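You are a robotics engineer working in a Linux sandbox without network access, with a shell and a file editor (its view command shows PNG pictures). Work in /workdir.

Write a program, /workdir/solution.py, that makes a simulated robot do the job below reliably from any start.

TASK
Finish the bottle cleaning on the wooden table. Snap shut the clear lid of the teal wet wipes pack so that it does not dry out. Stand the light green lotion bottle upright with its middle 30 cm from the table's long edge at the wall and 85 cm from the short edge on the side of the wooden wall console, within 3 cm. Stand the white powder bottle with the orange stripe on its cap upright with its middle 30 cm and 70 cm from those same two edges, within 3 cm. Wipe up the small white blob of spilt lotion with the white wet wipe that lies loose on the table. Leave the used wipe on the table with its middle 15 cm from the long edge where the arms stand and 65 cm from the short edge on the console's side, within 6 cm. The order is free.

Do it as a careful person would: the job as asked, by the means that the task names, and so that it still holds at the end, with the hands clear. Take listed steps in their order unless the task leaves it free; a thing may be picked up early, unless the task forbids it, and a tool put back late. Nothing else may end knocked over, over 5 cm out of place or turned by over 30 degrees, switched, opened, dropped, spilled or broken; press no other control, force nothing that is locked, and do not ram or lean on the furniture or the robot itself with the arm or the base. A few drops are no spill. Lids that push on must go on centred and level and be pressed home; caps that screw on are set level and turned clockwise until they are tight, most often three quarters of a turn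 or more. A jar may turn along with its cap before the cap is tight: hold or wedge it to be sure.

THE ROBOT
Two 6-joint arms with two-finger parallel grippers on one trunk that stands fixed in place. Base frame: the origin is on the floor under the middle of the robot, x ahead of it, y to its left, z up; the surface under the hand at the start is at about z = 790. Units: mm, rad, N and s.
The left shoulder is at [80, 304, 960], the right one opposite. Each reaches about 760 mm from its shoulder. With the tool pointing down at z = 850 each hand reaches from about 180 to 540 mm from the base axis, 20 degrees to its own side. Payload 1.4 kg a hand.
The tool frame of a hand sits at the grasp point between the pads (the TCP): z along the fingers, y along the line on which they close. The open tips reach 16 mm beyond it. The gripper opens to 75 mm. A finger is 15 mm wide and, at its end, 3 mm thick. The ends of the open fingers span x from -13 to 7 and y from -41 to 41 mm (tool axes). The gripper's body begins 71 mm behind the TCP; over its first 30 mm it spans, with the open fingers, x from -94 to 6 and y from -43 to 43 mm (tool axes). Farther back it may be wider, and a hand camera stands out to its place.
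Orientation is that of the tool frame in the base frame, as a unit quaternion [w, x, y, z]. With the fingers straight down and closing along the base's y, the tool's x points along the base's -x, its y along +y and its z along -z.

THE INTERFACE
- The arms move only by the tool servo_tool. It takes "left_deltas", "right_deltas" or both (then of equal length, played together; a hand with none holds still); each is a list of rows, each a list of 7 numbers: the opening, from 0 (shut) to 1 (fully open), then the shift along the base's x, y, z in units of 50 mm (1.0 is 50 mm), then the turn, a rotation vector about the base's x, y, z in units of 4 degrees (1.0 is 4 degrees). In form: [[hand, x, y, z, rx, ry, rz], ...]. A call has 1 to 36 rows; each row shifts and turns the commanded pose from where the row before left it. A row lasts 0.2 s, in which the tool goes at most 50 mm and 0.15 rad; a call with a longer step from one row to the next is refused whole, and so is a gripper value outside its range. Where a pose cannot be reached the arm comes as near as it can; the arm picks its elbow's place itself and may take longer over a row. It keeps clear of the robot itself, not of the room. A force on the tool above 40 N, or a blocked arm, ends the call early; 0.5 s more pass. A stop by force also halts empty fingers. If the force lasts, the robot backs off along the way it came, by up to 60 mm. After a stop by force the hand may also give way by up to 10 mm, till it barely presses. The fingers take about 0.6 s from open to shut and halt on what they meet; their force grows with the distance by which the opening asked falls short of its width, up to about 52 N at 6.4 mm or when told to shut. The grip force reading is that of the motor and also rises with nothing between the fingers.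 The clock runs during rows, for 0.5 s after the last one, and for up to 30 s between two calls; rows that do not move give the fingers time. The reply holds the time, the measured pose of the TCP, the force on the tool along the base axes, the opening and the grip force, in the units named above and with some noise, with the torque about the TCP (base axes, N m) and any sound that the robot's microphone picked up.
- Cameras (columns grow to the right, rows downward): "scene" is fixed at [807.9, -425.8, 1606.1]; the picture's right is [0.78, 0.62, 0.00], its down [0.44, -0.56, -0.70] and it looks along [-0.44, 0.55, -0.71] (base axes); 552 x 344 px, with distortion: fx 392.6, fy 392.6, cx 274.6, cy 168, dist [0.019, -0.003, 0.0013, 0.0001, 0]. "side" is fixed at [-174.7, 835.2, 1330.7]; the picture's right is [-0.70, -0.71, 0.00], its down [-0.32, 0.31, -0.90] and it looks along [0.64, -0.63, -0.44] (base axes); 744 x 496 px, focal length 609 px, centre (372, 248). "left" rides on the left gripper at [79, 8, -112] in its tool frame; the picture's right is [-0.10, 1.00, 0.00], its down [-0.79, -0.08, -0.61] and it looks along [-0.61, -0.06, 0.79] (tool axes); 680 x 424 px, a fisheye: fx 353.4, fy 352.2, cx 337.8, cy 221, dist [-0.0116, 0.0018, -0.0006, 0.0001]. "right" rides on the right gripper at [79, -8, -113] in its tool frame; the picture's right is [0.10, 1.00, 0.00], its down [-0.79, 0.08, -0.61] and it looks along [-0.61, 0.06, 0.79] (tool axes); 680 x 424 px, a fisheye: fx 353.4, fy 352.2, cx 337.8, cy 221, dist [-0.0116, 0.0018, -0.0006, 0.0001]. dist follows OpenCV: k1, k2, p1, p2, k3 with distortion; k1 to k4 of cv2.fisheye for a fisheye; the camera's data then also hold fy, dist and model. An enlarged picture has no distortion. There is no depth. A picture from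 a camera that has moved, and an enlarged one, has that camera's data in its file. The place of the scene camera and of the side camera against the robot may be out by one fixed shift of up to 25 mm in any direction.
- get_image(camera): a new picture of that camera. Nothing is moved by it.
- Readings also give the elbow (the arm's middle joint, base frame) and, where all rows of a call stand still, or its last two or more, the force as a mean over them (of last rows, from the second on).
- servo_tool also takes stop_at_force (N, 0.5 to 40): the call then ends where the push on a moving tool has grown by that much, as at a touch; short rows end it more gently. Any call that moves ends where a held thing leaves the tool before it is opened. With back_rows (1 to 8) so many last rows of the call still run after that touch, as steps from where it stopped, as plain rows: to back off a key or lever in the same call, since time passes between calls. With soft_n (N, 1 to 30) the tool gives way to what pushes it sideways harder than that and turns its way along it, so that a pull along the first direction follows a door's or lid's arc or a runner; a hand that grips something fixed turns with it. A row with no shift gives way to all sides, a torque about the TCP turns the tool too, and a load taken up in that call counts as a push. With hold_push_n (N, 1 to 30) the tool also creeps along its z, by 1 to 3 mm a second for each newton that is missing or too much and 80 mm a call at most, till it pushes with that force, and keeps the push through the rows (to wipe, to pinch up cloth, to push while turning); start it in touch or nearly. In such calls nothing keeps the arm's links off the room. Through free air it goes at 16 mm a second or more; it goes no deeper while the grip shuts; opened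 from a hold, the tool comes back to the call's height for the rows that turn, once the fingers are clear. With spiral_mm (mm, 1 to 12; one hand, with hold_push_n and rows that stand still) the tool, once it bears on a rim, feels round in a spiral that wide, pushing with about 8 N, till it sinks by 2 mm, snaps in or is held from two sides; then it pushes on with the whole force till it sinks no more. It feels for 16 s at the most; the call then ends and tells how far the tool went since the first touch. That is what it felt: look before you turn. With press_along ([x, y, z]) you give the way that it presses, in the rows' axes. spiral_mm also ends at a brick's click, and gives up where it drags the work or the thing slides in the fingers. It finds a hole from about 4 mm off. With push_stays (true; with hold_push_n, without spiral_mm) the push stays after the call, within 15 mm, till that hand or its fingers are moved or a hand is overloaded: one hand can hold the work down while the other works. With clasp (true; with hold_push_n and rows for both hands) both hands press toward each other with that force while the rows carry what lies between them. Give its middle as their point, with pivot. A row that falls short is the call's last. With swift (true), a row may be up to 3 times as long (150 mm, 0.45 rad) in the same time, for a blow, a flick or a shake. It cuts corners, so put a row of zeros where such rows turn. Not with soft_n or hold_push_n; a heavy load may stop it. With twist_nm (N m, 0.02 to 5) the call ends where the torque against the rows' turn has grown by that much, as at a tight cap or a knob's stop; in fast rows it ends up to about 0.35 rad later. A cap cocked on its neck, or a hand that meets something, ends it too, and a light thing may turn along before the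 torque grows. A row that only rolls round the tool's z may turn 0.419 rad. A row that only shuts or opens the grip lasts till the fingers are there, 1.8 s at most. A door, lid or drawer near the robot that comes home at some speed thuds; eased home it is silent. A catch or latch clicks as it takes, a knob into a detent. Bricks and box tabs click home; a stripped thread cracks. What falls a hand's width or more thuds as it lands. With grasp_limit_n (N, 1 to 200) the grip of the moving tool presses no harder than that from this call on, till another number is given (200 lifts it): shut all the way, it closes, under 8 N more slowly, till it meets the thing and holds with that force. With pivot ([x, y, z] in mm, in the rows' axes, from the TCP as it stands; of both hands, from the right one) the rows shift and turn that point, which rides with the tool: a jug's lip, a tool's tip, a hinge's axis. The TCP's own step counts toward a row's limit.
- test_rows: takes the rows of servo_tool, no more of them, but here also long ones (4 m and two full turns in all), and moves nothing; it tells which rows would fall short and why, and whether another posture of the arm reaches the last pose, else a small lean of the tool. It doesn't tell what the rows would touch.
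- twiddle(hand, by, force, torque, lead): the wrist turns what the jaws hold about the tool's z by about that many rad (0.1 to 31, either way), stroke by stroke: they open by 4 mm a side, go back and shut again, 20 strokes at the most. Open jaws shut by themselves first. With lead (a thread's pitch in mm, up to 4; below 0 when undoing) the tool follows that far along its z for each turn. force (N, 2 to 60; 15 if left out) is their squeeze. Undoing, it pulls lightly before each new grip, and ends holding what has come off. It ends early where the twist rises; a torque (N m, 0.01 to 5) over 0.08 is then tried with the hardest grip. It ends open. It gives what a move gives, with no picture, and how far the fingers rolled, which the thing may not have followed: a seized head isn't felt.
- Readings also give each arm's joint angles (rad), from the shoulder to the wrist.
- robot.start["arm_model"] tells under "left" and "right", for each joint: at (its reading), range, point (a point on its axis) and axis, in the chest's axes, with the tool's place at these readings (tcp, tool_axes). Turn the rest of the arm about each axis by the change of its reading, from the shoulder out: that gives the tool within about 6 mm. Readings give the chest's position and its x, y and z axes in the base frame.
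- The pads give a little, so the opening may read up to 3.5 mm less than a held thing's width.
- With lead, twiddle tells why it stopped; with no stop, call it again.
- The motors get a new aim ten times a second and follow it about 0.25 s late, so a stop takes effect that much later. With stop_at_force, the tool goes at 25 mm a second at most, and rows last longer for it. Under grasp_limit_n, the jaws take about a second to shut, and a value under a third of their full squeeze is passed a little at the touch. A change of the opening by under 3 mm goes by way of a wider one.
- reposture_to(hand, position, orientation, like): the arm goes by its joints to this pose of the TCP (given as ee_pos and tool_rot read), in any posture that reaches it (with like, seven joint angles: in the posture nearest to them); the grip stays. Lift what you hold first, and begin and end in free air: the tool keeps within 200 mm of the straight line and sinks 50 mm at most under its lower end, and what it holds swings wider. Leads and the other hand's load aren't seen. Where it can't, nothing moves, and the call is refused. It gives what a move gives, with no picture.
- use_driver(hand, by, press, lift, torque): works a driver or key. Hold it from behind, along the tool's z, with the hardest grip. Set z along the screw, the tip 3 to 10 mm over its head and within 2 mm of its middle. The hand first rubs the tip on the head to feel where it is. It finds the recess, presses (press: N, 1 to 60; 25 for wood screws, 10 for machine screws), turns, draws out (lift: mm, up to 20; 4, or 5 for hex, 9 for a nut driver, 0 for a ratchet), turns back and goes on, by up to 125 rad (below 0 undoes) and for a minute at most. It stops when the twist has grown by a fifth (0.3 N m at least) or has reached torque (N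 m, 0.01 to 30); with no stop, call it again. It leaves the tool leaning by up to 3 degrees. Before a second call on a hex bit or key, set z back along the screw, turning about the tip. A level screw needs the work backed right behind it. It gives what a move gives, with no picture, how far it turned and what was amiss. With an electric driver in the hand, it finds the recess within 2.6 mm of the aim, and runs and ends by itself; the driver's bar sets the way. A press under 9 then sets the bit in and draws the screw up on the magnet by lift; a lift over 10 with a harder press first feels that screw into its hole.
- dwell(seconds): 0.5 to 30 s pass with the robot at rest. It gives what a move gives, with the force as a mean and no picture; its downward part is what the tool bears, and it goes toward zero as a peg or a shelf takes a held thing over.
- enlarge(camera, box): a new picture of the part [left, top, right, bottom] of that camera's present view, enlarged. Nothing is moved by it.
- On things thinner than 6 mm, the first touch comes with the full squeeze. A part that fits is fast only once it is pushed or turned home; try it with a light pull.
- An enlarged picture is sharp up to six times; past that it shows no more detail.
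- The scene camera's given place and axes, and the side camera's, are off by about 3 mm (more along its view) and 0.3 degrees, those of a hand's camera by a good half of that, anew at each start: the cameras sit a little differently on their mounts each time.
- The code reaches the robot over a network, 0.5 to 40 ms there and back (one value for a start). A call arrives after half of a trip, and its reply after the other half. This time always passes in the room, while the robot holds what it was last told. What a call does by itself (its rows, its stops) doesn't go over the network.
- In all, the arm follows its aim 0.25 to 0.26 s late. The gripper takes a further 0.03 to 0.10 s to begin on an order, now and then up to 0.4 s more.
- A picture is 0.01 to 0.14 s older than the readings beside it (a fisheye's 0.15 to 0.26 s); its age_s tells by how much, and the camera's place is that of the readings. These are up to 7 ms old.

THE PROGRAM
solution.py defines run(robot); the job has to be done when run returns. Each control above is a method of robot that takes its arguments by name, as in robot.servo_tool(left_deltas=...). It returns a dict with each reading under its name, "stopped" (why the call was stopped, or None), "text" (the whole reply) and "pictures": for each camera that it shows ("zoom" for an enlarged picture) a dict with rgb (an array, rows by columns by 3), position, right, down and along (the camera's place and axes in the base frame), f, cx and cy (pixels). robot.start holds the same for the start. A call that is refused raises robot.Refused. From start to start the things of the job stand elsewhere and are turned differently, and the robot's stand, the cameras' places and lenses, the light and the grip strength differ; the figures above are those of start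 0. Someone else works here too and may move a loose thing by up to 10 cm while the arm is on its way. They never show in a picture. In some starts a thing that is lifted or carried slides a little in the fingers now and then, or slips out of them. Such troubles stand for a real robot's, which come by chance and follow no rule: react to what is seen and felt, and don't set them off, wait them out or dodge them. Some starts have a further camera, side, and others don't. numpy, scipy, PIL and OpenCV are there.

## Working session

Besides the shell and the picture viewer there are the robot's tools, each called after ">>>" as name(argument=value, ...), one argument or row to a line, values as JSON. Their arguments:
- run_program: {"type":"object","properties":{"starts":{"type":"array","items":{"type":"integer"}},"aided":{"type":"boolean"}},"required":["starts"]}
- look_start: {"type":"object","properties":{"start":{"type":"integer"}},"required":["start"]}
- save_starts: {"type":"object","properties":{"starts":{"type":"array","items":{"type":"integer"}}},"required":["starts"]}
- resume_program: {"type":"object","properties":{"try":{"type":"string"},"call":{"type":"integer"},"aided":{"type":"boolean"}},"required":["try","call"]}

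Start 0 reads:
time_s: 0.0
left_ee_pos: [310.8, 368.4, 1012.4]
left_tool_rot: [-0.001, 0.005, 1.0, 0.003]
left_ft_force: [0.0, 0.1, 0.5]
left_ft_torque: [0.0, 0.03, -0.01]
left_width: 75.1
left_grasp_force: 0.1
left_joint angles: [-0.223, 0.124, 0.0, 1.567, 1.452, 1.576, -0.234]
left_elbow: [110.7, 309.3, 1221.1]
right_ee_pos: [396.2, -297.7, 884.5]
right_tool_rot: [-0.001, -0.004, 1.0, 0.003]
right_ft_force: [-0.9, -0.3, 1.2]
right_ft_torque: [0.02, 0.02, 0.0]
right_width: 75.2
right_grasp_force: 0.0
right_joint angles: [0.003, 0.468, 0.0, 1.63, 1.047, 1.566, -0.003]
right_elbow: [199.5, -297.8, 1193.9]
chest position: [0.0, 0.3, 959.9]
chest axes: [[1.0, 0.0, 0.0], [0.0, 1.0, 0.0], [0.0, 0.0, 1.0]]
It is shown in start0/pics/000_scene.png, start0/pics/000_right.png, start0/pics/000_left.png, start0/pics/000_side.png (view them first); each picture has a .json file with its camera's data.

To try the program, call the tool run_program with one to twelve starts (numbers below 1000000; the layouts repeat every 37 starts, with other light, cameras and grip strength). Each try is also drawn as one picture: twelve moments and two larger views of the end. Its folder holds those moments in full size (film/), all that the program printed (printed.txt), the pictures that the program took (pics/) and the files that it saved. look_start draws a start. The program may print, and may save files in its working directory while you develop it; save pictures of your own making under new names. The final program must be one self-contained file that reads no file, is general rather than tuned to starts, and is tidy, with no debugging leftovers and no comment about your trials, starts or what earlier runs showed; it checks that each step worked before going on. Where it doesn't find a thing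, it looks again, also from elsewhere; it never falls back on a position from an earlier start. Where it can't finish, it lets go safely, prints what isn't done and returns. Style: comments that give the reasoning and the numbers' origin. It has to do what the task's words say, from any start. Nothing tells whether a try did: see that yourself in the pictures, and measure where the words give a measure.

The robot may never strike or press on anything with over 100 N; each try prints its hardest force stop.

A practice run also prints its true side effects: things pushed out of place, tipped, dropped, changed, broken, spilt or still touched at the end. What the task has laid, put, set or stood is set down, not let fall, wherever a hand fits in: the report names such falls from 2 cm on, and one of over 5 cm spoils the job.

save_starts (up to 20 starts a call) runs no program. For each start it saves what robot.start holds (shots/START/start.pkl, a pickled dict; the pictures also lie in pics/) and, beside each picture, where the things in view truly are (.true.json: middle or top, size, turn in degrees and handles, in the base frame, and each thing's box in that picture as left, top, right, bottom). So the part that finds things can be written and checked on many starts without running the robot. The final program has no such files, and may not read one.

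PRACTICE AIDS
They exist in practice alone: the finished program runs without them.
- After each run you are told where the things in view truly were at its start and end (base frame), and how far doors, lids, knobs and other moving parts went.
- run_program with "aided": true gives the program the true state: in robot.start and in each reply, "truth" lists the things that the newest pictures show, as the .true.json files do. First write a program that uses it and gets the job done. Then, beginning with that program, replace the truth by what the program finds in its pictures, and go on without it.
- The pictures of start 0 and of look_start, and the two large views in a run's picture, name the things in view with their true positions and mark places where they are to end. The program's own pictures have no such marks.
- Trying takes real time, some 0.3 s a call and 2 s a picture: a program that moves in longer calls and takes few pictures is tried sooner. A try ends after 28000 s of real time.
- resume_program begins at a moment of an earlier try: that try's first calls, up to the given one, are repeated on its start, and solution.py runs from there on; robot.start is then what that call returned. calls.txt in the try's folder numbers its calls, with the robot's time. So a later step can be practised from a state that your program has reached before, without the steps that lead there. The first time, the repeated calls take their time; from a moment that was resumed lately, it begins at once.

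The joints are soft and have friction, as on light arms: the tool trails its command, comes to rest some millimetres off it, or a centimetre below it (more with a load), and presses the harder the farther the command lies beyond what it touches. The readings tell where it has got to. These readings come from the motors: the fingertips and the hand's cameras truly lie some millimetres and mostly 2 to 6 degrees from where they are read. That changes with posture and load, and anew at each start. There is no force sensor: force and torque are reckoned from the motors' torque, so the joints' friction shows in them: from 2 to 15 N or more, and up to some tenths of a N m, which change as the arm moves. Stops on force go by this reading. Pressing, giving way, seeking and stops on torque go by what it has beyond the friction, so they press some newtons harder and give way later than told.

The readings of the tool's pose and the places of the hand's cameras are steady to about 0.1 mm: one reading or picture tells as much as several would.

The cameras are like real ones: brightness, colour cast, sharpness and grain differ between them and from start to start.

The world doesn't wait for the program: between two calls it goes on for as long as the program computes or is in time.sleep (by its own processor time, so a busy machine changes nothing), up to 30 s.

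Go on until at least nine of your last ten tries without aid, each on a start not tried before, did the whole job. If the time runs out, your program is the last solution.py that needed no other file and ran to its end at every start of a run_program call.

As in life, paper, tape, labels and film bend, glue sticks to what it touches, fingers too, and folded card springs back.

```bash
cd /workdir; ls -laR . | head -50; cat start0/pics/*.json; nproc; free -g; python3 -c "import numpy, scipy, cv2, PIL; print(numpy.__version__, scipy.__version__, cv2.__version__, PIL.__version__)"; pip list 2>/dev/null
```

```text
.:
total 16
drwxr-xr-x  4 agent agent 4096 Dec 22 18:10 .
drwxr-xr-x 22 root  root  4096 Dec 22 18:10 ..
drwxr-xr-x  2 agent agent 4096 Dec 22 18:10 pics
drwxr-xr-x  3 agent agent 4096 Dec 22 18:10 start0

./pics:
total 8
drwxr-xr-x 2 agent agent 4096 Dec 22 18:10 .
drwxr-xr-x 4 agent agent 4096 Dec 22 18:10 ..

./start0:
total 12
drwxr-xr-x 3 agent agent 4096 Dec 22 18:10 .
drwxr-xr-x 4 agent agent 4096 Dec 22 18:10 ..
drwxr-xr-x 2 agent agent 4096 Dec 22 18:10 pics

./start0/pics:
total 1328
drwxr-xr-x 2 agent agent   4096 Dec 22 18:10 .
drwxr-xr-x 3 agent agent   4096 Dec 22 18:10 ..
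-rw-r--r-- 1 agent agent    273 Jan  1  1970 000_left.json
-rw-r--r-- 1 agent agent 335328 Jan  1  1970 000_left.png
-rw-r--r-- 1 agent agent    271 Jan  1  1970 000_right.json
-rw-r--r-- 1 agent agent 299612 Jan  1  1970 000_right.png
-rw-r--r-- 1 agent agent    270 Jan  1  1970 000_scene.json
-rw-r--r-- 1 agent agent 257899 Jan  1  1970 000_scene.png
-rw-r--r-- 1 agent agent    198 Jan  1  1970 000_side.json
-rw-r--r-- 1 agent agent 436208 Jan  1  1970 000_side.png
{"position": [232.3, 376.8, 1123.3], "right": [0.1085, 0.9941, 0.0043], "down": [0.7866, -0.0885, 0.611], "along": [0.6078, -0.0629, -0.7916], "f": 353.4, "cx": 337.8, "cy": 221.0, "fy": 352.2, "dist": [-0.0116, 0.0018, -0.0006, 0.0001], "model": "fisheye", "age_s": 0.232}{"position": [317.6, -307.3, 997.4], "right": [-0.105, 0.9945, 0.0046], "down": [0.7868, 0.0802, 0.612], "along": [0.6082, 0.0678, -0.7909], "f": 353.4, "cx": 337.8, "cy": 221.0, "fy": 352.2, "dist": [-0.0116, 0.0018, -0.0006, 0.0001], "model": "fisheye", "age_s": 0.209}{"position": [807.9, -425.8, 1606.1], "right": [0.7824, 0.6228, 0.0], "down": [0.4437, -0.5575, -0.7016], "along": [-0.437, 0.549, -0.7125], "f": 392.6, "cx": 274.6, "cy": 168.0, "fy": 392.6, "dist": [0.019, -0.003, 0.0013, 0.0001, 0], "model": "radial", "age_s": 0.065}{"position": [-174.7, 835.2, 1330.7], "right": [-0.7023, -0.7119, 0.0], "down": [-0.3164, 0.3122, -0.8958], "along": [0.6377, -0.6291, -0.4445], "f": 608.6, "cx": 372.0, "cy": 248.0, "age_s": 0.079}2
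               total        used        free      shared  buff/cache   available
Mem:               3           0           3           0           0           3
Swap:              0           0           0
2.3.5 1.16.1 4.12.0 12.3.0
```

View /workdir/start0/pics/000_scene.png

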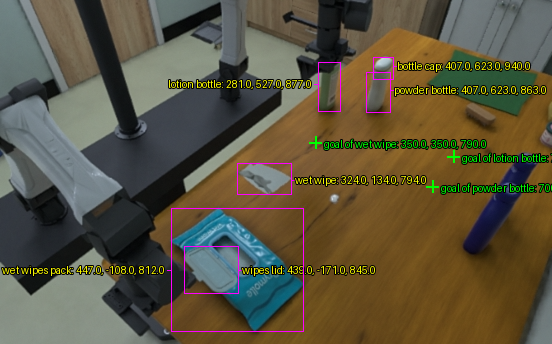

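View /workdir/start0/pics/000_side.png

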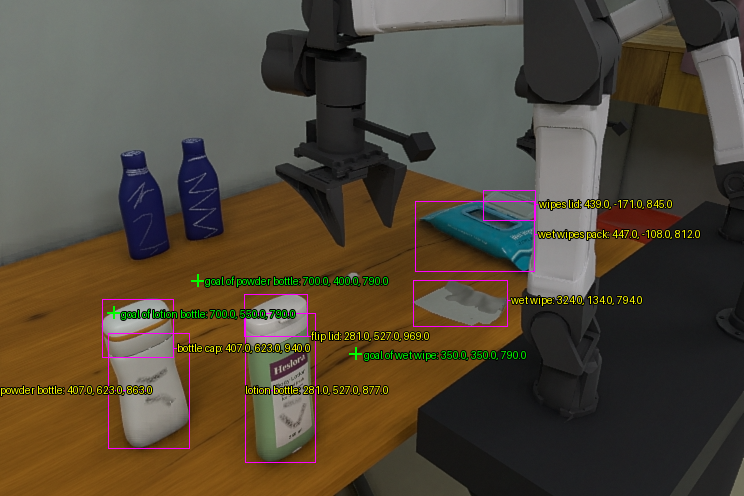

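View /workdir/start0/pics/000_left.png

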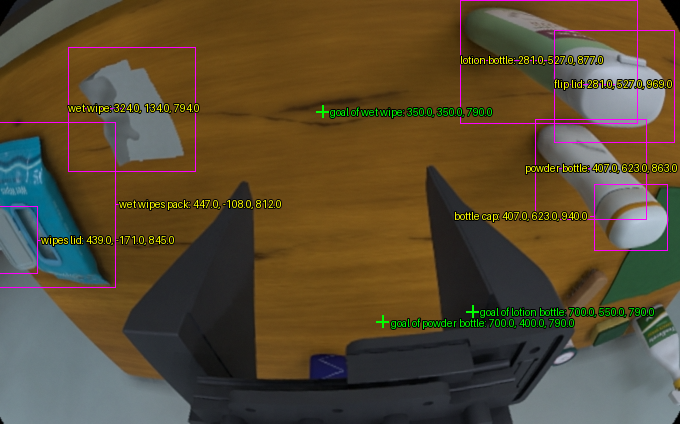

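View /workdir/start0/pics/000_right.png

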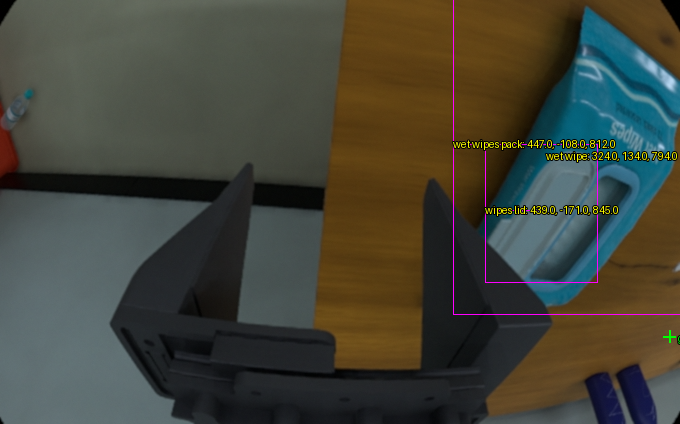

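>>> save_starts(
  starts=[0,1,2,3,4,5,6,7,8,9,10,11,12,13,14,15,16,17,18,19],
)

```text
shots/0: start.pkl, pics/000_scene.true.json, pics/000_right.true.json, pics/000_left.true.json, pics/000_side.true.json
shots/1: start.pkl, pics/000_scene.true.json, pics/000_right.true.json, pics/000_left.true.json, pics/000_side.true.json
shots/2: start.pkl, pics/000_scene.true.json, pics/000_right.true.json, pics/000_left.true.json, pics/000_side.true.json
shots/3: start.pkl, pics/000_scene.true.json, pics/000_right.true.json, pics/000_left.true.json, pics/000_side.true.json
shots/4: start.pkl, pics/000_scene.true.json, pics/000_right.true.json, pics/000_left.true.json, pics/000_side.true.json
shots/5: start.pkl, pics/000_scene.true.json, pics/000_right.true.json, pics/000_left.true.json, pics/000_side.true.json
shots/6: start.pkl, pics/000_scene.true.json, pics/000_right.true.json, pics/000_left.true.json, pics/000_side.true.json
shots/7: start.pkl, pics/000_scene.true.json, pics/000_right.true.json, pics/000_left.true.json, pics/000_side.true.json
shots/8: start.pkl, pics/000_scene.true.json, pics/000_right.true.json, pics/000_left.true.json, pics/000_side.true.json
shots/9: start.pkl, pics/000_scene.true.json, pics/000_right.true.json, pics/000_left.true.json, pics/000_side.true.json
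shots/10: start.pkl, pics/000_scene.true.json, pics/000_right.true.json, pics/000_left.true.json, pics/000_side.true.json
shots/11: start.pkl, pics/000_scene.true.json, pics/000_right.true.json, pics/000_left.true.json, pics/000_side.true.json
shots/12: start.pkl, pics/000_scene.true.json, pics/000_right.true.json, pics/000_left.true.json, pics/000_side.true.json
shots/13: start.pkl, pics/000_scene.true.json, pics/000_right.true.json, pics/000_left.true.json, pics/000_side.true.json
shots/14: start.pkl, pics/000_scene.true.json, pics/000_right.true.json, pics/000_left.true.json, pics/000_side.true.json
shots/15: start.pkl, pics/000_scene.true.json, pics/000_right.true.json, pics/000_left.true.json, pics/000_side.true.json
shots/16: start.pkl, pics/000_scene.true.json, pics/000_right.true.json, pics/000_left.true.json, pics/000_side.true.json
shots/17: start.pkl, pics/000_scene.true.json, pics/000_right.true.json, pics/000_left.true.json, pics/000_side.true.json
shots/18: start.pkl, pics/000_scene.true.json, pics/000_right.true.json, pics/000_left.true.json, pics/000_side.true.json
shots/19: start.pkl, pics/000_scene.true.json, pics/000_right.true.json, pics/000_left.true.json, pics/000_side.true.json
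```

>>> look_start(
  start=1,
)

```text
time_s: 0.0
left_ee_pos: [275.2, 23.6, 1014.0]
left_tool_rot: [0.01, 0.002, 1.0, -0.018]
left_ft_force: [-0.2, -0.4, 0.3]
left_ft_torque: [-0.01, -0.03, 0.02]
left_width: 74.9
left_grasp_force: 0.0
left_joint angles: [0.813, 0.398, 0.0, 1.206, 1.496, 1.56, 0.81]
left_elbow: [146.1, 210.9, 1202.7]
right_ee_pos: [224.4, -499.6, 1010.8]
right_tool_rot: [-0.001, 0.002, 1.0, -0.005]
right_ft_force: [0.4, 0.5, -0.2]
right_ft_torque: [-0.01, 0.01, -0.03]
right_width: 74.8
right_grasp_force: 0.0
right_joint angles: [-0.757, 0.063, 0.0, 1.639, 1.433, 1.581, -0.756]
right_elbow: [88.5, -324.1, 1225.7]
chest position: [0.0, 0.0, 960.0]
chest axes: [[1.0, -0.0002, 0.0], [0.0002, 1.0, 0.0], [0.0, 0.0, 1.0]]
pictures: runs/002_start1/pics/000_scene.png, runs/002_start1/pics/000_right.png, runs/002_start1/pics/000_left.png, runs/002_start1/pics/000_side.png
```

>>> save_starts(
  starts=[20,21,22,23,24,25,26,27,28,29,30,31,32,33,34,35,36,37,38,39],
)

```text
shots/20: start.pkl, pics/000_scene.true.json, pics/000_right.true.json, pics/000_left.true.json, pics/000_side.true.json
shots/21: start.pkl, pics/000_scene.true.json, pics/000_right.true.json, pics/000_left.true.json, pics/000_side.true.json
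shots/22: start.pkl, pics/000_scene.true.json, pics/000_right.true.json, pics/000_left.true.json, pics/000_side.true.json
shots/23: start.pkl, pics/000_scene.true.json, pics/000_right.true.json, pics/000_left.true.json, pics/000_side.true.json
shots/24: start.pkl, pics/000_scene.true.json, pics/000_right.true.json, pics/000_left.true.json, pics/000_side.true.json
shots/25: start.pkl, pics/000_scene.true.json, pics/000_right.true.json, pics/000_left.true.json, pics/000_side.true.json
shots/26: start.pkl, pics/000_scene.true.json, pics/000_right.true.json, pics/000_left.true.json, pics/000_side.true.json
shots/27: start.pkl, pics/000_scene.true.json, pics/000_right.true.json, pics/000_left.true.json, pics/000_side.true.json
shots/28: start.pkl, pics/000_scene.true.json, pics/000_right.true.json, pics/000_left.true.json, pics/000_side.true.json
shots/29: start.pkl, pics/000_scene.true.json, pics/000_right.true.json, pics/000_left.true.json, pics/000_side.true.json
shots/30: start.pkl, pics/000_scene.true.json, pics/000_right.true.json, pics/000_left.true.json, pics/000_side.true.json
shots/31: start.pkl, pics/000_scene.true.json, pics/000_right.true.json, pics/000_left.true.json, pics/000_side.true.json
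shots/32: start.pkl, pics/000_scene.true.json, pics/000_right.true.json, pics/000_left.true.json, pics/000_side.true.json
shots/33: start.pkl, pics/000_scene.true.json, pics/000_right.true.json, pics/000_left.true.json, pics/000_side.true.json
shots/34: start.pkl, pics/000_scene.true.json, pics/000_right.true.json, pics/000_left.true.json, pics/000_side.true.json
shots/35: start.pkl, pics/000_scene.true.json, pics/000_right.true.json, pics/000_left.true.json, pics/000_side.true.json
shots/36: start.pkl, pics/000_scene.true.json, pics/000_right.true.json, pics/000_left.true.json, pics/000_side.true.json
shots/37: start.pkl, pics/000_scene.true.json, pics/000_right.true.json, pics/000_left.true.json, pics/000_side.true.json
shots/38: start.pkl, pics/000_scene.true.json, pics/000_right.true.json, pics/000_left.true.json, pics/000_side.true.json
shots/39: start.pkl, pics/000_scene.true.json, pics/000_right.true.json, pics/000_left.true.json, pics/000_side.true.json
```

```bash
cd /workdir; ls -R shots/0 runs; cat shots/0/pics/000_scene.true.json; echo; python3 -c "
import pickle
s=pickle.load(open('shots/0/start.pkl','rb'))
for k,v in s.items():
    if k=='pictures':
        for c,p in v.items(): print(c,{a:(b if a!='rgb' else b.shape) for a,b in p.items()})
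    else: print(k,repr(v))
"
```

```text
runs:
002_start1

runs/002_start1:
pics

runs/002_start1/pics:
000_left.json
000_left.png
000_right.json
000_right.png
000_scene.json
000_scene.png
000_side.json
000_side.png

shots/0:
pics
start.pkl

shots/0/pics:
000_left.json
000_left.png
000_left.true.json
000_right.json
000_right.png
000_right.true.json
000_scene.json
000_scene.png
000_scene.true.json
000_side.json
000_side.png
000_side.true.json
{"time_s": 0.0, "things": [{"name": "wipes lid", "centre": [439.0, -171.0, 845.0], "handles": [[435.0, -203.0, 855.0]], "moves": "turns", "axis": [0.99, -0.12, 0.0], "pivot": [443.0, -139.0, 836.0], "now": 163.2, "shut_open": [0.0, 172.0], "box": [184, 246, 238, 293]}, {"name": "lotion bottle", "centre": [281.0, 527.0, 877.0], "size": [74.0, 39.0, 174.0], "yaw": -90.0, "tilt": 0, "foot_top_z": [790.0, 964.0], "box": [318, 62, 340, 111]}, {"name": "wooden table", "top": [600.0, 450.0, 790.0], "size": [1460.0, 760.0], "yaw": -90.0}, {"name": "powder bottle", "centre": [407.0, 623.0, 863.0], "size": [73.0, 42.0, 147.0], "yaw": -90.0, "tilt": 0, "foot_top_z": [790.0, 937.0], "box": [366, 72, 390, 112]}, {"name": "wet wipe", "centre": [324.0, 134.0, 794.0], "corners": [[380.0, 102.0, 802.0], [388.0, 186.0, 790.0], [278.0, 175.0, 790.0], [267.0, 98.0, 804.0]], "top_z": 813.0, "own_corners": [[263.0, 159.0, 793.0], [383.0, 146.0, 790.0], [388.0, 186.0, 790.0], [278.0, 175.0, 790.0]], "lies_open": 0.49, "box": [237, 163, 291, 194]}, {"name": "flip lid", "centre": [281.0, 527.0, 969.0], "handles": [[260.0, 527.0, 973.0]], "moves": "turns", "axis": [0.0, 1.0, 0.0], "pivot": [300.0, 527.0, 962.0], "now": -0.0, "shut_open": [0.0, 150.0]}, {"name": "wet wipes pack", "centre": [447.0, -108.0, 812.0], "size": [292.0, 140.0, 44.0], "yaw": -7.0, "tilt":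 0, "foot_top_z": [790.0, 834.0], "box": [171, 208, 303, 331]}, {"name": "bottle cap", "centre": [407.0, 623.0, 940.0], "size": [70.0, 41.0, 41.0], "yaw": -90.0, "tilt": 0, "foot_top_z": [920.0, 961.0], "box": [373, 57, 393, 79]}]}
stopped None
text 'time_s: 0.0\nleft_ee_pos: [310.8, 368.4, 1012.4]\nleft_tool_rot: [-0.001, 0.005, 1.0, 0.003]\nleft_ft_force: [0.0, 0.1, 0.5]\nleft_ft_torque: [0.0, 0.03, -0.01]\nleft_width: 75.1\nleft_grasp_force: 0.1\nleft_joint angles: [-0.223, 0.124, 0.0, 1.567, 1.452, 1.576, -0.234]\nleft_elbow: [110.7, 309.3, 1221.1]\nright_ee_pos: [396.2, -297.7, 884.5]\nright_tool_rot: [-0.001, -0.004, 1.0, 0.003]\nright_ft_force: [-0.9, -0.3, 1.2]\nright_ft_torque: [0.02, 0.02, 0.0]\nright_width: 75.2\nright_grasp_force: 0.0\nright_joint angles: [0.003, 0.468, 0.0, 1.63, 1.047, 1.566, -0.003]\nright_elbow: [199.5, -297.8, 1193.9]\nchest position: [0.0, 0.3, 959.9]\nchest axes: [[1.0, 0.0, 0.0], [0.0, 1.0, 0.0], [0.0, 0.0, 1.0]]'
time_s 0.0
left_ee_pos [310.8, 368.4, 1012.4]
left_tool_rot [-0.001, 0.005, 1.0, 0.003]
left_ft_force [0.0, 0.1, 0.5]
left_ft_torque [0.0, 0.03, -0.01]
left_width 75.1
left_grasp_force 0.1
left_joint angles [-0.223, 0.124, 0.0, 1.567, 1.452, 1.576, -0.234]
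left_elbow [110.7, 309.3, 1221.1]
right_ee_pos [396.2, -297.7, 884.5]
right_tool_rot [-0.001, -0.004, 1.0, 0.003]
right_ft_force [-0.9, -0.3, 1.2]
right_ft_torque [0.02, 0.02, 0.0]
right_width 75.2
right_grasp_force 0.0
right_joint angles [0.003, 0.468, 0.0, 1.63, 1.047, 1.566, -0.003]
right_elbow [199.5, -297.8, 1193.9]
chest position [0.0, 0.3, 959.9]
chest axes [[1.0, 0.0, 0.0], [0.0, 1.0, 0.0], [0.0, 0.0, 1.0]]
scene {'position': array([ 807.9, -425.8, 1606.1]), 'right': array([0.7824, 0.6228, 0.    ]), 'down': array([ 0.4437, -0.5575, -0.7016]), 'along': array([-0.437 ,  0.549 , -0.7125]), 'f': 392.6, 'cx': 274.6, 'cy': 168.0, 'fy': 392.6, 'dist': array([ 0.019 , -0.003 ,  0.0013,  0.0001,  0.    ]), 'model': 'radial', 'age_s': 0.065, 'rgb': (344, 552, 3)}
right {'position': array([ 317.6, -307.3,  997.4]), 'right': array([-0.105 ,  0.9945,  0.0046]), 'down': array([0.7868, 0.0802, 0.612 ]), 'along': array([ 0.6082,  0.0678, -0.7909]), 'f': 353.4, 'cx': 337.8, 'cy': 221.0, 'fy': 352.2, 'dist': array([-0.0116,  0.0018, -0.0006,  0.0001]), 'model': 'fisheye', 'age_s': 0.209, 'rgb': (424, 680, 3)}
left {'position': array([ 232.3,  376.8, 1123.3]), 'right': array([0.1085, 0.9941, 0.0043]), 'down': array([ 0.7866, -0.0885,  0.611 ]), 'along': array([ 0.6078, -0.0629, -0.7916]), 'f': 353.4, 'cx': 337.8, 'cy': 221.0, 'fy': 352.2, 'dist': array([-0.0116,  0.0018, -0.0006,  0.0001]), 'model': 'fisheye', 'age_s': 0.232, 'rgb': (424, 680, 3)}
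side {'position': array([-174.7,  835.2, 1330.7]), 'right': array([-0.7023, -0.7119,  0.    ]), 'down': array([-0.3164,  0.3122, -0.8958]), 'along': array([ 0.6377, -0.6291, -0.4445]), 'f': 608.6, 'cx': 372.0, 'cy': 248.0, 'age_s': 0.079, 'rgb': (496, 744, 3)}
arm_model {'left': {'at': [-0.22375, 0.12305, 0.0, 1.56731, 1.45246, 1.57673, -0.2337], 'range': [[-2.58309, 3.01942], [-1.53589, 2.05949], [0.0, 0.0], [0.03491, 3.05433], [-1.53589, 1.53589], [0.03491, 3.10669], [-2.05949, 2.05949]], 'point': [[60.0, 300.0, -40.9], [79.5, 304.4, 0.0], [79.5, 304.4, 0.0], [111.1, 311.6, 262.0], [355.3, 367.2, 292.3], [393.7, 375.9, 218.3], [355.1, 367.4, 183.0]], 'axis': [[0.0, 0.0, -1.0], [-0.2219, 0.9751, 0.0], [0.0, 0.0, 0.0], [-0.2219, 0.9751, 0.0], [-0.2219, 0.9751, 0.0], [0.9751, 0.2219, -0.0012], [0.0025, -0.0055, 1.0]], 'slides': [False, False, False, False, False, False, False], 'tcp': [310.8, 368.5, 52.2], 'tool_axes': [[-0.9999, 0.0099, 0.0025], [0.0099, 0.9999, 0.0054], [-0.0025, 0.0055, -1.0]]}, 'right': {'at': [0.00419, 0.46688, 0.0, 1.62979, 1.04702, 1.56504, -0.00436], 'range': [[-2.58309, 3.01942], [-1.53589, 2.05949], [0.0, 0.0], [0.03491, 3.05433], [-1.53589, 1.53589], [0.03491, 3.10669], [-2.05949, 2.05949]], 'point': [[60.0, -300.0, -40.9], [80.0, -299.9, 0.0], [80.0, -299.9, 0.0], [198.8, -299.4, 235.7], [440.8, -298.4, 164.7], [480.2, -298.3, 90.6], [440.6, -298.2, 55.4]], 'axis': [[0.0, 0.0, 1.0], [-0.0041, 1.0, 0.0], [0.0, 0.0, 0.0], [-0.0041, 1.0, 0.0], [-0.0041, 1.0, 0.0], [-1.0, -0.0041, 0.0021], [-0.0021, 0.0057, -1.0]], 'slides': [False, False, False, False, False, False, False], 'tcp': [396.3, -297.8, -75.6], 'tool_axes': [[-1.0, -0.0085, 0.002], [-0.0085, 0.9999, 0.0057], [-0.0021, 0.0057, -1.0]]}}
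```

```bash
cd /workdir; mkdir -p dev; cat > dev/summ.py <<'EOF'
import pickle, json, glob, os
for i in range(40):
    s=pickle.load(open(f'shots/{i}/start.pkl','rb'))
    T={}
    for c in s['pictures']:
        p=f'shots/{i}/pics/000_{c}.true.json'
        if os.path.exists(p):
            for t in json.load(open(p))['things']: T.setdefault(t['name'],t)
    print(i,list(s['pictures']), 'L',s['left_ee_pos'],'R',s['right_ee_pos'], 'cam',s['pictures']['scene']['position'], s['pictures']['scene']['rgb'].shape, s['pictures']['scene']['f'])
    for n,t in sorted(T.items()):
        if n in('flip lid','bottle cap'): continue
        print('    ',n,{k:v for k,v in t.items() if k not in('name','box','moves','shut_open','tilt','own_corners','corners')})
EOF
python3 dev/summ.py | head -150
```

```text
0 ['scene', 'right', 'left', 'side'] L [310.8, 368.4, 1012.4] R [396.2, -297.7, 884.5] cam [ 807.9 -425.8 1606.1] (344, 552, 3) 392.6
     lotion bottle {'centre': [281.0, 527.0, 877.0], 'size': [74.0, 39.0, 174.0], 'yaw': -90.0, 'foot_top_z': [790.0, 964.0]}
     powder bottle {'centre': [407.0, 623.0, 863.0], 'size': [73.0, 42.0, 147.0], 'yaw': -90.0, 'foot_top_z': [790.0, 937.0]}
     wet wipe {'centre': [324.0, 134.0, 794.0], 'top_z': 813.0, 'lies_open': 0.49}
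     wet wipes pack {'centre': [447.0, -108.0, 812.0], 'size': [292.0, 140.0, 44.0], 'yaw': -7.0, 'foot_top_z': [790.0, 834.0]}
     wipes lid {'centre': [439.0, -171.0, 845.0], 'handles': [[435.0, -203.0, 855.0]], 'axis': [0.99, -0.12, 0.0], 'pivot': [443.0, -139.0, 836.0], 'now': 163.2}
     wooden table {'top': [600.0, 450.0, 790.0], 'size': [1460.0, 760.0], 'yaw': -90.0}
1 ['scene', 'right', 'left', 'side'] L [275.2, 23.6, 1014.0] R [224.4, -499.6, 1010.8] cam [ 480.2 -672.  1676.2] (344, 552, 3) 314.4
     lotion bottle {'centre': [577.0, 136.0, 877.0], 'size': [74.0, 39.0, 174.0], 'yaw': -90.0, 'foot_top_z': [790.0, 964.0]}
     powder bottle {'centre': [660.0, 77.0, 863.0], 'size': [73.0, 42.0, 147.0], 'yaw': -90.0, 'foot_top_z': [790.0, 937.0]}
     wet wipe {'centre': [374.0, -166.0, 794.0], 'top_z': 813.0, 'lies_open': 0.49}
     wet wipes pack {'centre': [497.0, -408.0, 812.0], 'size': [292.0, 140.0, 44.0], 'yaw': -7.0, 'foot_top_z': [790.0, 834.0]}
     wipes lid {'centre': [489.0, -471.0, 845.0], 'handles': [[485.0, -503.0, 855.0]], 'axis': [0.99, -0.12, 0.0], 'pivot': [493.0, -439.0, 836.0], 'now': 163.2}
     wooden table {'top': [650.0, 150.0, 790.0], 'size': [1460.0, 760.0], 'yaw': -90.0}
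2 ['scene', 'right', 'left', 'side'] L [274.6, 36.6, 1013.6] R [226.2, -499.3, 1011.0] cam [ 637.1  681.5 1928. ] (344, 552, 3) 449.0
     lotion bottle {'centre': [271.0, 176.0, 877.0], 'size': [74.0, 39.0, 174.0], 'yaw': -90.0, 'foot_top_z': [790.0, 964.0]}
     powder bottle {'centre': [482.0, 248.0, 863.0], 'size': [73.0, 42.0, 147.0], 'yaw': -90.0, 'foot_top_z': [790.0, 937.0]}
     wet wipe {'centre': [324.0, -166.0, 794.0], 'top_z': 813.0, 'lies_open': 0.49}
     wet wipes pack {'centre': [447.0, -408.0, 812.0], 'size': [292.0, 140.0, 44.0], 'yaw': -7.0, 'foot_top_z': [790.0, 834.0]}
     wipes lid {'centre': [439.0, -471.0, 845.0], 'handles': [[435.0, -503.0, 855.0]], 'axis': [0.99, -0.12, 0.0], 'pivot': [443.0, -439.0, 836.0], 'now': 163.2}
     wooden table {'top': [600.0, 150.0, 790.0], 'size': [1460.0, 760.0], 'yaw': -90.0}
3 ['scene', 'right', 'left', 'side'] L [285.2, 174.6, 1012.2] R [285.7, -428.4, 1010.4] cam [ 869.5 -461.5 1642.3] (344, 552, 3) 411.5
     lotion bottle {'centre': [291.0, 506.0, 877.0], 'size': [74.0, 39.0, 174.0], 'yaw': -90.0, 'foot_top_z': [790.0, 964.0]}
     powder bottle {'centre': [434.0, 539.0, 863.0], 'size': [73.0, 42.0, 147.0], 'yaw': -90.0, 'foot_top_z': [790.0, 937.0]}
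     wet wipe {'centre': [374.0, -16.0, 794.0], 'top_z': 813.0, 'lies_open': 0.49}
     wet wipes pack {'centre': [497.0, -258.0, 812.0], 'size': [292.0, 140.0, 44.0], 'yaw': -7.0, 'foot_top_z': [790.0, 834.0]}
     wipes lid {'centre': [489.0, -321.0, 845.0], 'handles': [[485.0, -353.0, 855.0]], 'axis': [0.99, -0.12, 0.0], 'pivot': [493.0, -289.0, 836.0], 'now': 163.2}
     wooden table {'top': [650.0, 300.0, 790.0], 'size': [1460.0, 760.0], 'yaw': -90.0}
4 ['scene', 'right', 'left', 'side'] L [263.6, 68.0, 1013.5] R [297.8, -154.3, 1015.8] cam [ 504.5 -705.2 1614.9] (344, 552, 3) 345.1
     lotion bottle {'centre': [417.0, 176.0, 877.0], 'size': [74.0, 39.0, 174.0], 'yaw': -90.0, 'foot_top_z': [790.0, 964.0]}
     powder bottle {'centre': [570.0, 173.0, 863.0], 'size': [73.0, 42.0, 147.0], 'yaw': -90.0, 'foot_top_z': [790.0, 937.0]}
     wet wipe {'centre': [324.0, -116.0, 794.0], 'top_z': 813.0, 'lies_open': 0.49}
     wet wipes pack {'centre': [447.0, -358.0, 812.0], 'size': [292.0, 140.0, 44.0], 'yaw': -7.0, 'foot_top_z': [790.0, 834.0]}
     wipes lid {'centre': [439.0, -421.0, 845.0], 'handles': [[435.0, -453.0, 855.0]], 'axis': [0.99, -0.12, 0.0], 'pivot': [443.0, -389.0, 836.0], 'now': 163.2}
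     wooden table {'top': [600.0, 200.0, 790.0], 'size': [1460.0, 760.0], 'yaw': -90.0}
5 ['scene', 'right', 'left', 'side'] L [291.7, 265.4, 1012.2] R [293.7, -410.6, 1009.7] cam [ 683.8  625.6 1661.9] (344, 552, 3) 290.2
     lotion bottle {'centre': [357.0, 494.0, 877.0], 'size': [74.0, 39.0, 174.0], 'yaw': -90.0, 'foot_top_z': [790.0, 964.0]}
     powder bottle {'centre': [438.0, 473.0, 863.0], 'size': [73.0, 42.0, 147.0], 'yaw': -90.0, 'foot_top_z': [790.0, 937.0]}
     wet wipe {'centre': [324.0, 34.0, 794.0], 'top_z': 813.0, 'lies_open': 0.49}
     wet wipes pack {'centre': [447.0, -208.0, 812.0], 'size': [292.0, 140.0, 44.0], 'yaw': -7.0, 'foot_top_z': [790.0, 834.0]}
     wipes lid {'centre': [439.0, -271.0, 845.0], 'handles': [[435.0, -303.0, 855.0]], 'axis': [0.99, -0.12, 0.0], 'pivot': [443.0, -239.0, 836.0], 'now': 163.2}
     wooden table {'top': [600.0, 350.0, 790.0], 'size': [1460.0, 760.0], 'yaw': -90.0}
6 ['scene', 'right', 'left', 'side'] L [270.5, 42.4, 1013.3] R [233.7, -493.2, 1012.0] cam [ 679.6  436.1 1664.9] (344, 552, 3) 304.6
     lotion bottle {'centre': [432.0, 195.0, 877.0], 'size': [74.0, 39.0, 174.0], 'yaw': -90.0, 'foot_top_z': [790.0, 964.0]}
     powder bottle {'centre': [515.0, 295.0, 863.0], 'size': [73.0, 42.0, 147.0], 'yaw': -90.0, 'foot_top_z': [790.0, 937.0]}
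     wet wipe {'centre': [374.0, -166.0, 794.0], 'top_z': 813.0, 'lies_open': 0.49}
     wet wipes pack {'centre': [497.0, -408.0, 812.0], 'size': [292.0, 140.0, 44.0], 'yaw': -7.0, 'foot_top_z': [790.0, 834.0]}
     wipes lid {'centre': [489.0, -471.0, 845.0], 'handles': [[485.0, -503.0, 855.0]], 'axis': [0.99, -0.12, 0.0], 'pivot': [493.0, -439.0, 836.0], 'now': 163.2}
     wooden table {'top': [650.0, 150.0, 790.0], 'size': [1460.0, 760.0], 'yaw': -90.0}
7 ['scene', 'right', 'left', 'side'] L [267.8, 47.3, 1013.7] R [237.2, -485.9, 1033.2] cam [-510.1 1032.9 1844.2] (344, 552, 3) 467.7
     lotion bottle {'centre': [425.0, 343.0, 877.0], 'size': [74.0, 39.0, 174.0], 'yaw': -90.0, 'foot_top_z': [790.0, 964.0]}
     powder bottle {'centre': [592.0, 370.0, 863.0], 'size': [73.0, 42.0, 147.0], 'yaw': -90.0, 'foot_top_z': [790.0, 937.0]}
     wet wipe {'centre': [324.0, -166.0, 794.0], 'top_z': 813.0, 'lies_open': 0.49}
     wet wipes pack {'centre': [447.0, -408.0, 812.0], 'size': [292.0, 140.0, 44.0], 'yaw': -7.0, 'foot_top_z': [790.0, 834.0]}
     wipes lid {'centre': [439.0, -471.0, 845.0], 'handles': [[435.0, -503.0, 855.0]], 'axis': [0.99, -0.12, 0.0], 'pivot': [443.0, -439.0, 836.0], 'now': 163.2}
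     wooden table {'top': [600.0, 150.0, 790.0], 'size': [1460.0, 760.0], 'yaw': -90.0}
8 ['scene', 'right', 'left', 'side'] L [269.3, 46.2, 1013.3] R [229.6, -495.6, 1011.4] cam [ 516.7  469.6 1669.1] (344, 552, 3) 318.5
     lotion bottle {'centre': [460.0, 242.0, 877.0], 'size': [74.0, 39.0, 174.0], 'yaw': -90.0, 'foot_top_z': [790.0, 964.0]}
     powder bottle {'centre': [580.0, 223.0, 863.0], 'size': [73.0, 42.0, 147.0], 'yaw': -90.0, 'foot_top_z': [790.0, 937.0]}
     wet wipe {'centre': [324.0, -166.0, 794.0], 'top_z': 813.0, 'lies_open': 0.49}
     wet wipes pack {'centre': [447.0, -408.0, 812.0], 'size': [292.0, 140.0, 44.0], 'yaw': -7.0, 'foot_top_z': [790.0, 834.0]}
     wipes lid {'centre': [439.0, -471.0, 845.0], 'handles': [[435.0, -503.0, 855.0]], 'axis': [0.99, -0.12, 0.0], 'pivot': [443.0, -439.0, 836.0], 'now': 163.2}
     wooden table {'top': [600.0, 150.0, 790.0], 'size': [1460.0, 760.0], 'yaw': -90.0}
9 ['scene', 'right', 'left', 'side'] L [250.8, 102.5, 1012.3] R [261.5, -461.5, 1011.8] cam [ 873.7  584.1 1489.6] (344, 552, 3) 341.5
     lotion bottle {'centre': [357.0, 353.0, 877.0], 'size': [74.0, 39.0, 174.0], 'yaw': -90.0, 'foot_top_z': [790.0, 964.0]}
     powder bottle {'centre': [404.0, 247.0, 863.0], 'size': [73.0, 42.0, 147.0], 'yaw': -90.0, 'foot_top_z': [790.0, 937.0]}
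     wet wipe {'centre': [324.0, -66.0, 794.0], 'top_z': 813.0, 'lies_open': 0.49}
     wet wipes pack {'centre': [447.0, -308.0, 812.0], 'size': [292.0, 140.0, 44.0], 'yaw': -7.0, 'foot_top_z': [790.0, 834.0]}
     wipes lid {'centre': [439.0, -371.0, 845.0], 'handles': [[435.0, -403.0, 855.0]], 'axis': [0.99, -0.12, 0.0], 'pivot': [443.0, -339.0, 836.0], 'now': 163.2}
     wooden table {'top': [600.0, 250.0, 790.0], 'size': [1460.0, 760.0], 'yaw': -90.0}
10 ['scene', 'right', 'left', 'side'] L [254.0, 96.5, 1012.5] R [299.9, -142.2, 1012.1] cam [ 657.9 -741.2 1430.8] (344, 552, 3) 410.8
     lotion bottle {'centre': [353.0, 464.0, 877.0], 'size': [74.0, 39.0, 174.0], 'yaw': -90.0, 'foot_top_z': [790.0, 964.0]}
     powder bottle {'centre': [388.0, 359.0, 863.0], 'size': [73.0, 42.0, 147.0], 'yaw': -90.0, 'foot_top_z': [790.0, 937.0]}
     wet wipe {'centre': [324.0, -66.0, 794.0], 'top_z': 813.0, 'lies_open': 0.49}
     wet wipes pack {'centre': [447.0, -308.0, 812.0], 'size': [292.0, 140.0, 44.0], 'yaw': -7.0, 'foot_top_z': [790.0, 834.0]}
     wipes lid {'centre': [439.0, -371.0, 845.0], 'handles': [[435.0, -403.0, 855.0]], 'axis': [0.99, -0.12, 0.0], 'pivot': [443.0, -339.0, 836.0], 'now': 163.2}
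     wooden table {'top': [600.0, 250.0, 790.0], 'size': [1460.0, 760.0], 'yaw': -90.0}
11 ['scene', 'right', 'left', 'side'] L [255.7, 102.3, 1033.3] R [254.3, -468.9, 1010.1] cam [ 915.   488.7 1647.6] (344, 552, 3) 339.7
     lotion bottle {'centre': [311.0, 469.0, 877.0], 'size': [74.0, 39.0, 174.0], 'yaw': -90.0, 'foot_top_z': [790.0, 964.0]}
     powder bottle {'centre': [434.0, 311.0, 863.0], 'size': [73.0, 42.0, 147.0], 'yaw': -90.0, 'foot_top_z': [790.0, 937.0]}
     wet wipe {'centre': [374.0, -116.0, 794.0], 'top_z': 813.0, 'lies_open': 0.49}
     wet wipes pack {'centre': [497.0, -358.0, 812.0], 'size': [292.0, 140.0, 44.0], 'yaw': -7.0, 'foot_top_z': [790.0, 834.0]}
     wipes lid {'centre': [489.0, -421.0, 845.0], 'handles': [[485.0, -453.0, 855.0]], 'axis': [0.99, -0.12, 0.0], 'pivot': [493.0, -389.0, 836.0], 'now': 163.2}
     wooden table {'top': [650.0, 200.0, 790.0], 'size': [1460.0, 760.0], 'yaw': -90.0}
12 ['scene', 'right', 'left', 'side'] L [258.7, 90.4, 1012.7] R [233.3, -492.3, 1011.3] cam [ 432.8  481.6 1664.5] (344, 552, 3) 287.5
     lotion bottle {'centre': [364.0, 239.0, 877.0], 'size': [74.0, 39.0, 174.0], 'yaw': -90.0, 'foot_top_z': [790.0, 964.0]}
     powder bottle {'centre': [546.0, 333.0, 863.0], 'size': [73.0, 42.0, 147.0], 'yaw': -90.0, 'foot_top_z': [790.0, 937.0]}
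     wet wipe {'centre': [324.0, -166.0, 794.0], 'top_z': 813.0, 'lies_open': 0.49}
     wet wipes pack {'centre': [447.0, -408.0, 812.0], 'size': [292.0, 140.0, 44.0], 'yaw': -7.0, 'foot_top_z': [790.0, 834.0]}
     wipes lid {'centre': [439.0, -471.0, 845.0], 'handles': [[435.0, -503.0, 855.0]], 'axis': [0.99, -0.12, 0.0], 'pivot': [443.0, -439.0, 836.0], 'now': 163.2}
     wooden table {'top': [600.0, 150.0, 790.0], 'size': [1460.0, 760.0], 'yaw': -90.0}
13 ['scene', 'right', 'left', 'side'] L [271.3, 36.5, 1013.5] R [230.9, -497.1, 1010.6] cam [ 485.7  660.1 1462.5] (344, 552, 3) 402.4
     lotion bottle {'centre': [464.0, 253.0, 877.0], 'size': [74.0, 39.0, 174.0], 'yaw': -90.0, 'foot_top_z': [790.0, 964.0]}
     powder bottle {'centre': [607.0, 219.0, 863.0], 'size': [73.0, 42.0, 147.0], 'yaw': -90.0, 'foot_top_z': [790.0, 937.0]}
     wet wipe {'centre': [324.0, -166.0, 794.0], 'top_z': 813.0, 'lies_open': 0.49}
     wet wipes pack {'centre': [447.0, -408.0, 812.0], 'size': [292.0, 140.0, 44.0], 'yaw': -7.0, 'foot_top_z': [790.0, 834.0]}
     wipes lid {'centre': [439.0, -471.0, 845.0], 'handles': [[435.0, -503.0, 855.0]], 'axis': [0.99, -0.12, 0.0], 'pivot': [443.0, -439.0, 836.0], 'now': 163.2}
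     wooden table {'top': [600.0, 150.0, 790.0], 'size': [1460.0, 760.0], 'yaw': -90.0}
14 ['scene', 'right', 'left', 'side'] L [287.0, 168.8, 1012.4] R [280.0, -435.2, 1008.5] cam [-385.9  584.9 1752.2] (344, 552, 3) 467.7
     lotion bottle {'centre': [324.0, 402.0, 877.0], 'size': [74.0, 39.0, 174.0], 'yaw': -90.0, 'foot_top_z': [790.0, 964.0]}
     powder bottle {'centre': [440.0, 460.0, 863.0], 'size': [73.0, 42.0, 147.0], 'yaw': -90.0, 'foot_top_z': [790.0, 937.0]}
     wet wipe {'centre': [374.0, -16.0, 794.0], 'top_z': 813.0, 'lies_open': 0.49}
     wet wipes pack {'centre': [497.0, -258.0, 812.0], 'size': [292.0, 140.0, 44.0], 'yaw': -7.0, 'foot_top_z': [790.0, 834.0]}
     wipes lid {'centre': [489.0, -321.0, 845.0], 'handles': [[485.0, -353.0, 855.0]], 'axis': [0.99, -0.12, 0.0], 'pivot': [493.0, -289.0, 836.0], 'now': 163.2}
     wooden table {'top': [650.0, 300.0, 790.0], 'size': [1460.0, 760.0], 'yaw': -90.0}
15 ['scene', 'right', 'left', 'side'] L [270.1, 46.7, 1013.4] R [236.4, -498.1, 1011.8] cam [ 814.6 -534.3 1604.7] (344, 552, 3) 392.0
     lotion bottle {'centre': [330.0, 266.0, 877.0], 'size': [74.0, 39.0, 174.0], 'yaw': -90.0, 'foot_top_z': [790.0, 964.0]}
     powder bottle {'centre': [473.0, 354.0, 863.0], 'size': [73.0, 42.0, 147.0], 'yaw': -90.0, 'foot_top_z': [790.0, 937.0]}
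     wet wipe {'centre': [324.0, -166.0, 794.0], 'top_z': 813.0, 'lies_open': 0.49}
     wet wipes pack {'centre': [447.0, -408.0, 812.0], 'size': [292.0, 140.0, 44.0], 'yaw': -7.0, 'foot_top_z': [790.0, 834.0]}
     wipes lid {'centre': [439.0, -471.0, 845.0], 'handles': [[435.0, -503.0, 855.0]], 'axis': [0.99, -0.12, 0.0], 'pivot': [443.0, -439.0, 836.0], 'now': 163.2}
     wooden table {'top': [600.0, 150.0, 790.0], 'size': [1460.0, 760.0], 'yaw': -90.0}
16 ['scene', 'right', 'left', 'side'] L [263.0, 60.6, 1012.9] R [295.7, -153.0, 1012.6] cam [ 788.2  642.6 1416.9] (344, 552, 3) 364.7
     lotion bottle {'centre': [418.0, 278.0, 877.0], 'size': [74.0, 39.0, 174.0], 'yaw': -90.0, 'foot_top_z': [790.0, 964.0]}
     powder bottle {'centre': [547.0, 206.0, 863.0], 'size': [73.0, 42.0, 147.0], 'yaw': -90.0, 'foot_top_z': [790.0, 937.0]}
     wet wipe {'centre': [324.0, -116.0, 794.0], 'top_z': 813.0, 'lies_open': 0.49}
     wet wipes pack {'centre': [447.0, -358.0, 812.0], 'size': [292.0, 140.0, 44.0], 'yaw': -7.0, 'foot_top_z': [790.0, 834.0]}
     wipes lid {'centre': [439.0, -421.0, 845.0], 'handles': [[435.0, -453.0, 855.0]], 'axis': [0.99, -0.12, 0.0], 'pivot': [443.0, -389.0, 836.0], 'now': 163.2}
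     wooden table {'top': [600.0, 200.0, 790.0], 'size': [1460.0, 760.0], 'yaw': -90.0}
17 ['scene', 'right', 'left', 'side'] L [258.3, 85.3, 1012.5] R [239.4, -489.4, 1012.6] cam [ 835.8  640.4 1443.9] (344, 552, 3) 403.5
     lotion bottle {'centre': [383.0, 408.0, 877.0], 'size': [74.0, 39.0, 174.0], 'yaw': -90.0, 'foot_top_z': [790.0, 964.0]}
     powder bottle {'centre': [456.0, 312.0, 863.0], 'size': [73.0, 42.0, 147.0], 'yaw': -90.0, 'foot_top_z': [790.0, 937.0]}
     wet wipe {'centre': [324.0, -166.0, 794.0], 'top_z': 813.0, 'lies_open': 0.49}
     wet wipes pack {'centre': [447.0, -408.0, 812.0], 'size': [292.0, 140.0, 44.0], 'yaw': -7.0, 'foot_top_z': [790.0, 834.0]}
     wipes lid {'centre': [439.0, -471.0, 845.0], 'handles': [[435.0, -503.0, 855.0]], 'axis': [0.99, -0.12, 0.0], 'pivot': [443.0, -439.0, 836.0], 'now': 163.2}
     wooden table {'top': [600.0, 150.0, 790.0], 'size': [1460.0, 760.0], 'yaw': -90.0}
18 ['scene', 'right', 'left', 'side'] L [294.4, 159.7, 1012.8] R [282.4, -434.3, 1011.5] cam [ 807.2 -386.8 1704.4] (344, 552, 3) 384.0
     lotion bottle {'centre': [308.0, 455.0, 877.0], 'size': [74.0, 39.0, 174.0], 'yaw': -90.0, 'foot_top_z': [790.0, 964.0]}
     powder bottle {'centre': [567.0, 465.0, 863.0], 'size': [73.0, 42.0, 147.0], 'yaw': -90.0, 'foot_top_z': [790.0, 937.0]}
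     wet wipe {'centre': [374.0, -16.0, 794.0], 'top_z': 813.0, 'lies_open': 0.49}
     wet wipes pack {'centre': [497.0, -258.0, 812.0], 'size': [292.0, 140.0, 44.0], 'yaw': -7.0, 'foot_top_z': [790.0, 834.0]}
     wipes lid {'centre': [489.0, -321.0, 845.0], 'handles': [[485.0, -353.0, 855.0]], 'axis': [0.99, -0.12, 0.0], 'pivot': [493.0, -289.0, 836.0], 'now': 163.2}
     wooden table {'top': [650.0, 300.0, 790.0], 'size': [1460.0, 760.0], 'yaw': -90.0}
19 ['scene', 'right', 'left', 'side'] L [257.5, 93.6, 1012.6] R [320.1, -229.3, 1012.4] cam [ 854.7  603.8 1501.5] (344, 552, 3) 390.6
     lotion bottle {'centre': [344.0, 422.0, 877.0], 'size': [74.0, 39.0, 174.0], 'yaw': -90.0, 'foot_top_z': [790.0, 964.0]}
     powder bottle {'centre': [462.0, 360.0, 863.0], 'size': [73.0, 42.0, 147.0], 'yaw': -90.0, 'foot_top_z': [790.0, 937.0]}
     wet wipe {'centre': [324.0, -166.0, 794.0], 'top_z': 813.0, 'lies_open': 0.49}
     wet wipes pack {'centre': [447.0, -408.0, 812.0], 'size': [292.0, 140.0, 44.0], 'yaw': -7.0, 'foot_top_z': [790.0, 834.0]}
     wipes lid {'centre': [439.0, -471.0, 845.0], 'handles': [[435.0, -503.0, 855.0]], 'axis': [0.99, -0.12, 0.0], 'pivot': [443.0, -439.0, 836.0], 'now': 163.2}
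     wooden table {'top': [600.0, 150.0, 790.0], 'size': [1460.0, 760.0], 'yaw': -90.0}
20 ['scene', 'right', 'left', 'side'] L [263.4, 73.4, 1012.3] R [220.8, -506.7, 1012.9] cam [ 388.7 -626.8 1704.6] (344, 552, 3) 307.1
     lotion bottle {'centre': [374.0, 73.0, 877.0], 'size': [74.0, 39.0, 174.0], 'yaw': -90.0, 'foot_top_z': [790.0, 964.0]}
     powder bottle {'centre': [511.0, 172.0, 863.0], 'size': [73.0, 42.0, 147.0], 'yaw': -90.0, 'foot_top_z': [790.0, 937.0]}
     wet wipe {'centre': [324.0, -166.0, 794.0], 'top_z': 813.0, 'lies_open': 0.49}
     wet wipes pack {'centre': [447.0, -408.0, 812.0], 'size': [292.0, 140.0, 44.0], 'yaw': -7.0, 'foot_top_z': [790.0, 834.0]}
     wipes lid {'centre': [439.0, -471.0, 845.0], 'handles': [[435.0, -503.0, 855.0]], 'axis': [0.99, -0.12, 0.0], 'pivot': [443.0, -439.0, 836.0], 'now': 163.2}
     wooden table {'top': [600.0, 150.0, 790.0], 'size': [1460.0, 760.0], 'yaw': -90.0}
21 ['scene', 'right', 'left', 'side'] L [280.3, 184.2, 1012.0] R [282.0, -431.0, 1009.2] cam [ 890.3  678.1 1502.8] (344, 552, 3) 340.0
     lotion bottle {'centre': [322.0, 485.0, 877.0], 'size': [74.0, 39.0, 174.0], 'yaw': -90.0, 'foot_top_z': [790.0, 964.0]}
     powder bottle {'centre': [482.0, 491.0, 863.0], 'size': [73.0, 42.0, 147.0], 'yaw': -90.0, 'foot_top_z': [790.0, 937.0]}Traceback (most recent call last):
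  File "/workdir/dev/summ.py", line 12, in <module>
    print('    ',n,{k:v for k,v in t.items() if k not in('name','box','moves','shut_open','tilt','own_corners','corners')})
    ~~~~~^^^^^^^^^^^^^^^^^^^^^^^^^^^^^^^^^^^^^^^^^^^^^^^^^^^^^^^^^^^^^^^^^^^^^^^^^^^^^^^^^^^^^^^^^^^^^^^^^^^^^^^^^^^^^^^^^^
BrokenPipeError: [Errno 32] Broken pipe
```

```bash
cd /workdir; cat > dev/mont.py <<'EOF'
import pickle, sys, numpy as np, cv2
def mont(ims, cols, w):
    ims=[cv2.resize(im,(w,int(im.shape[0]*w/im.shape[1])),interpolation=cv2.INTER_AREA) for im in ims]
    h=max(i.shape[0] for i in ims)
    rows=(len(ims)+cols-1)//cols
    out=np.zeros((rows*h,cols*w,3),np.uint8)
    for k,im in enumerate(ims):
        out[(k//cols)*h:(k//cols)*h+im.shape[0],(k%cols)*w:(k%cols+1)*w]=im
    return out
if __name__=='__main__':
    for n,r in enumerate([range(0,12),range(12,24),range(24,36)]):
        ims=[]
        for i in r:
            s=pickle.load(open(f'shots/{i}/start.pkl','rb'))
            im=s['pictures']['scene']['rgb'][...,::-1].copy()
            cv2.putText(im,str(i),(5,25),0,0.8,(0,0,255),2)
            ims.append(im)
        cv2.imwrite(f'dev/m{n}.png',mont(ims,3,552))
EOF
python3 dev/mont.py
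```

```text
(no output)
```

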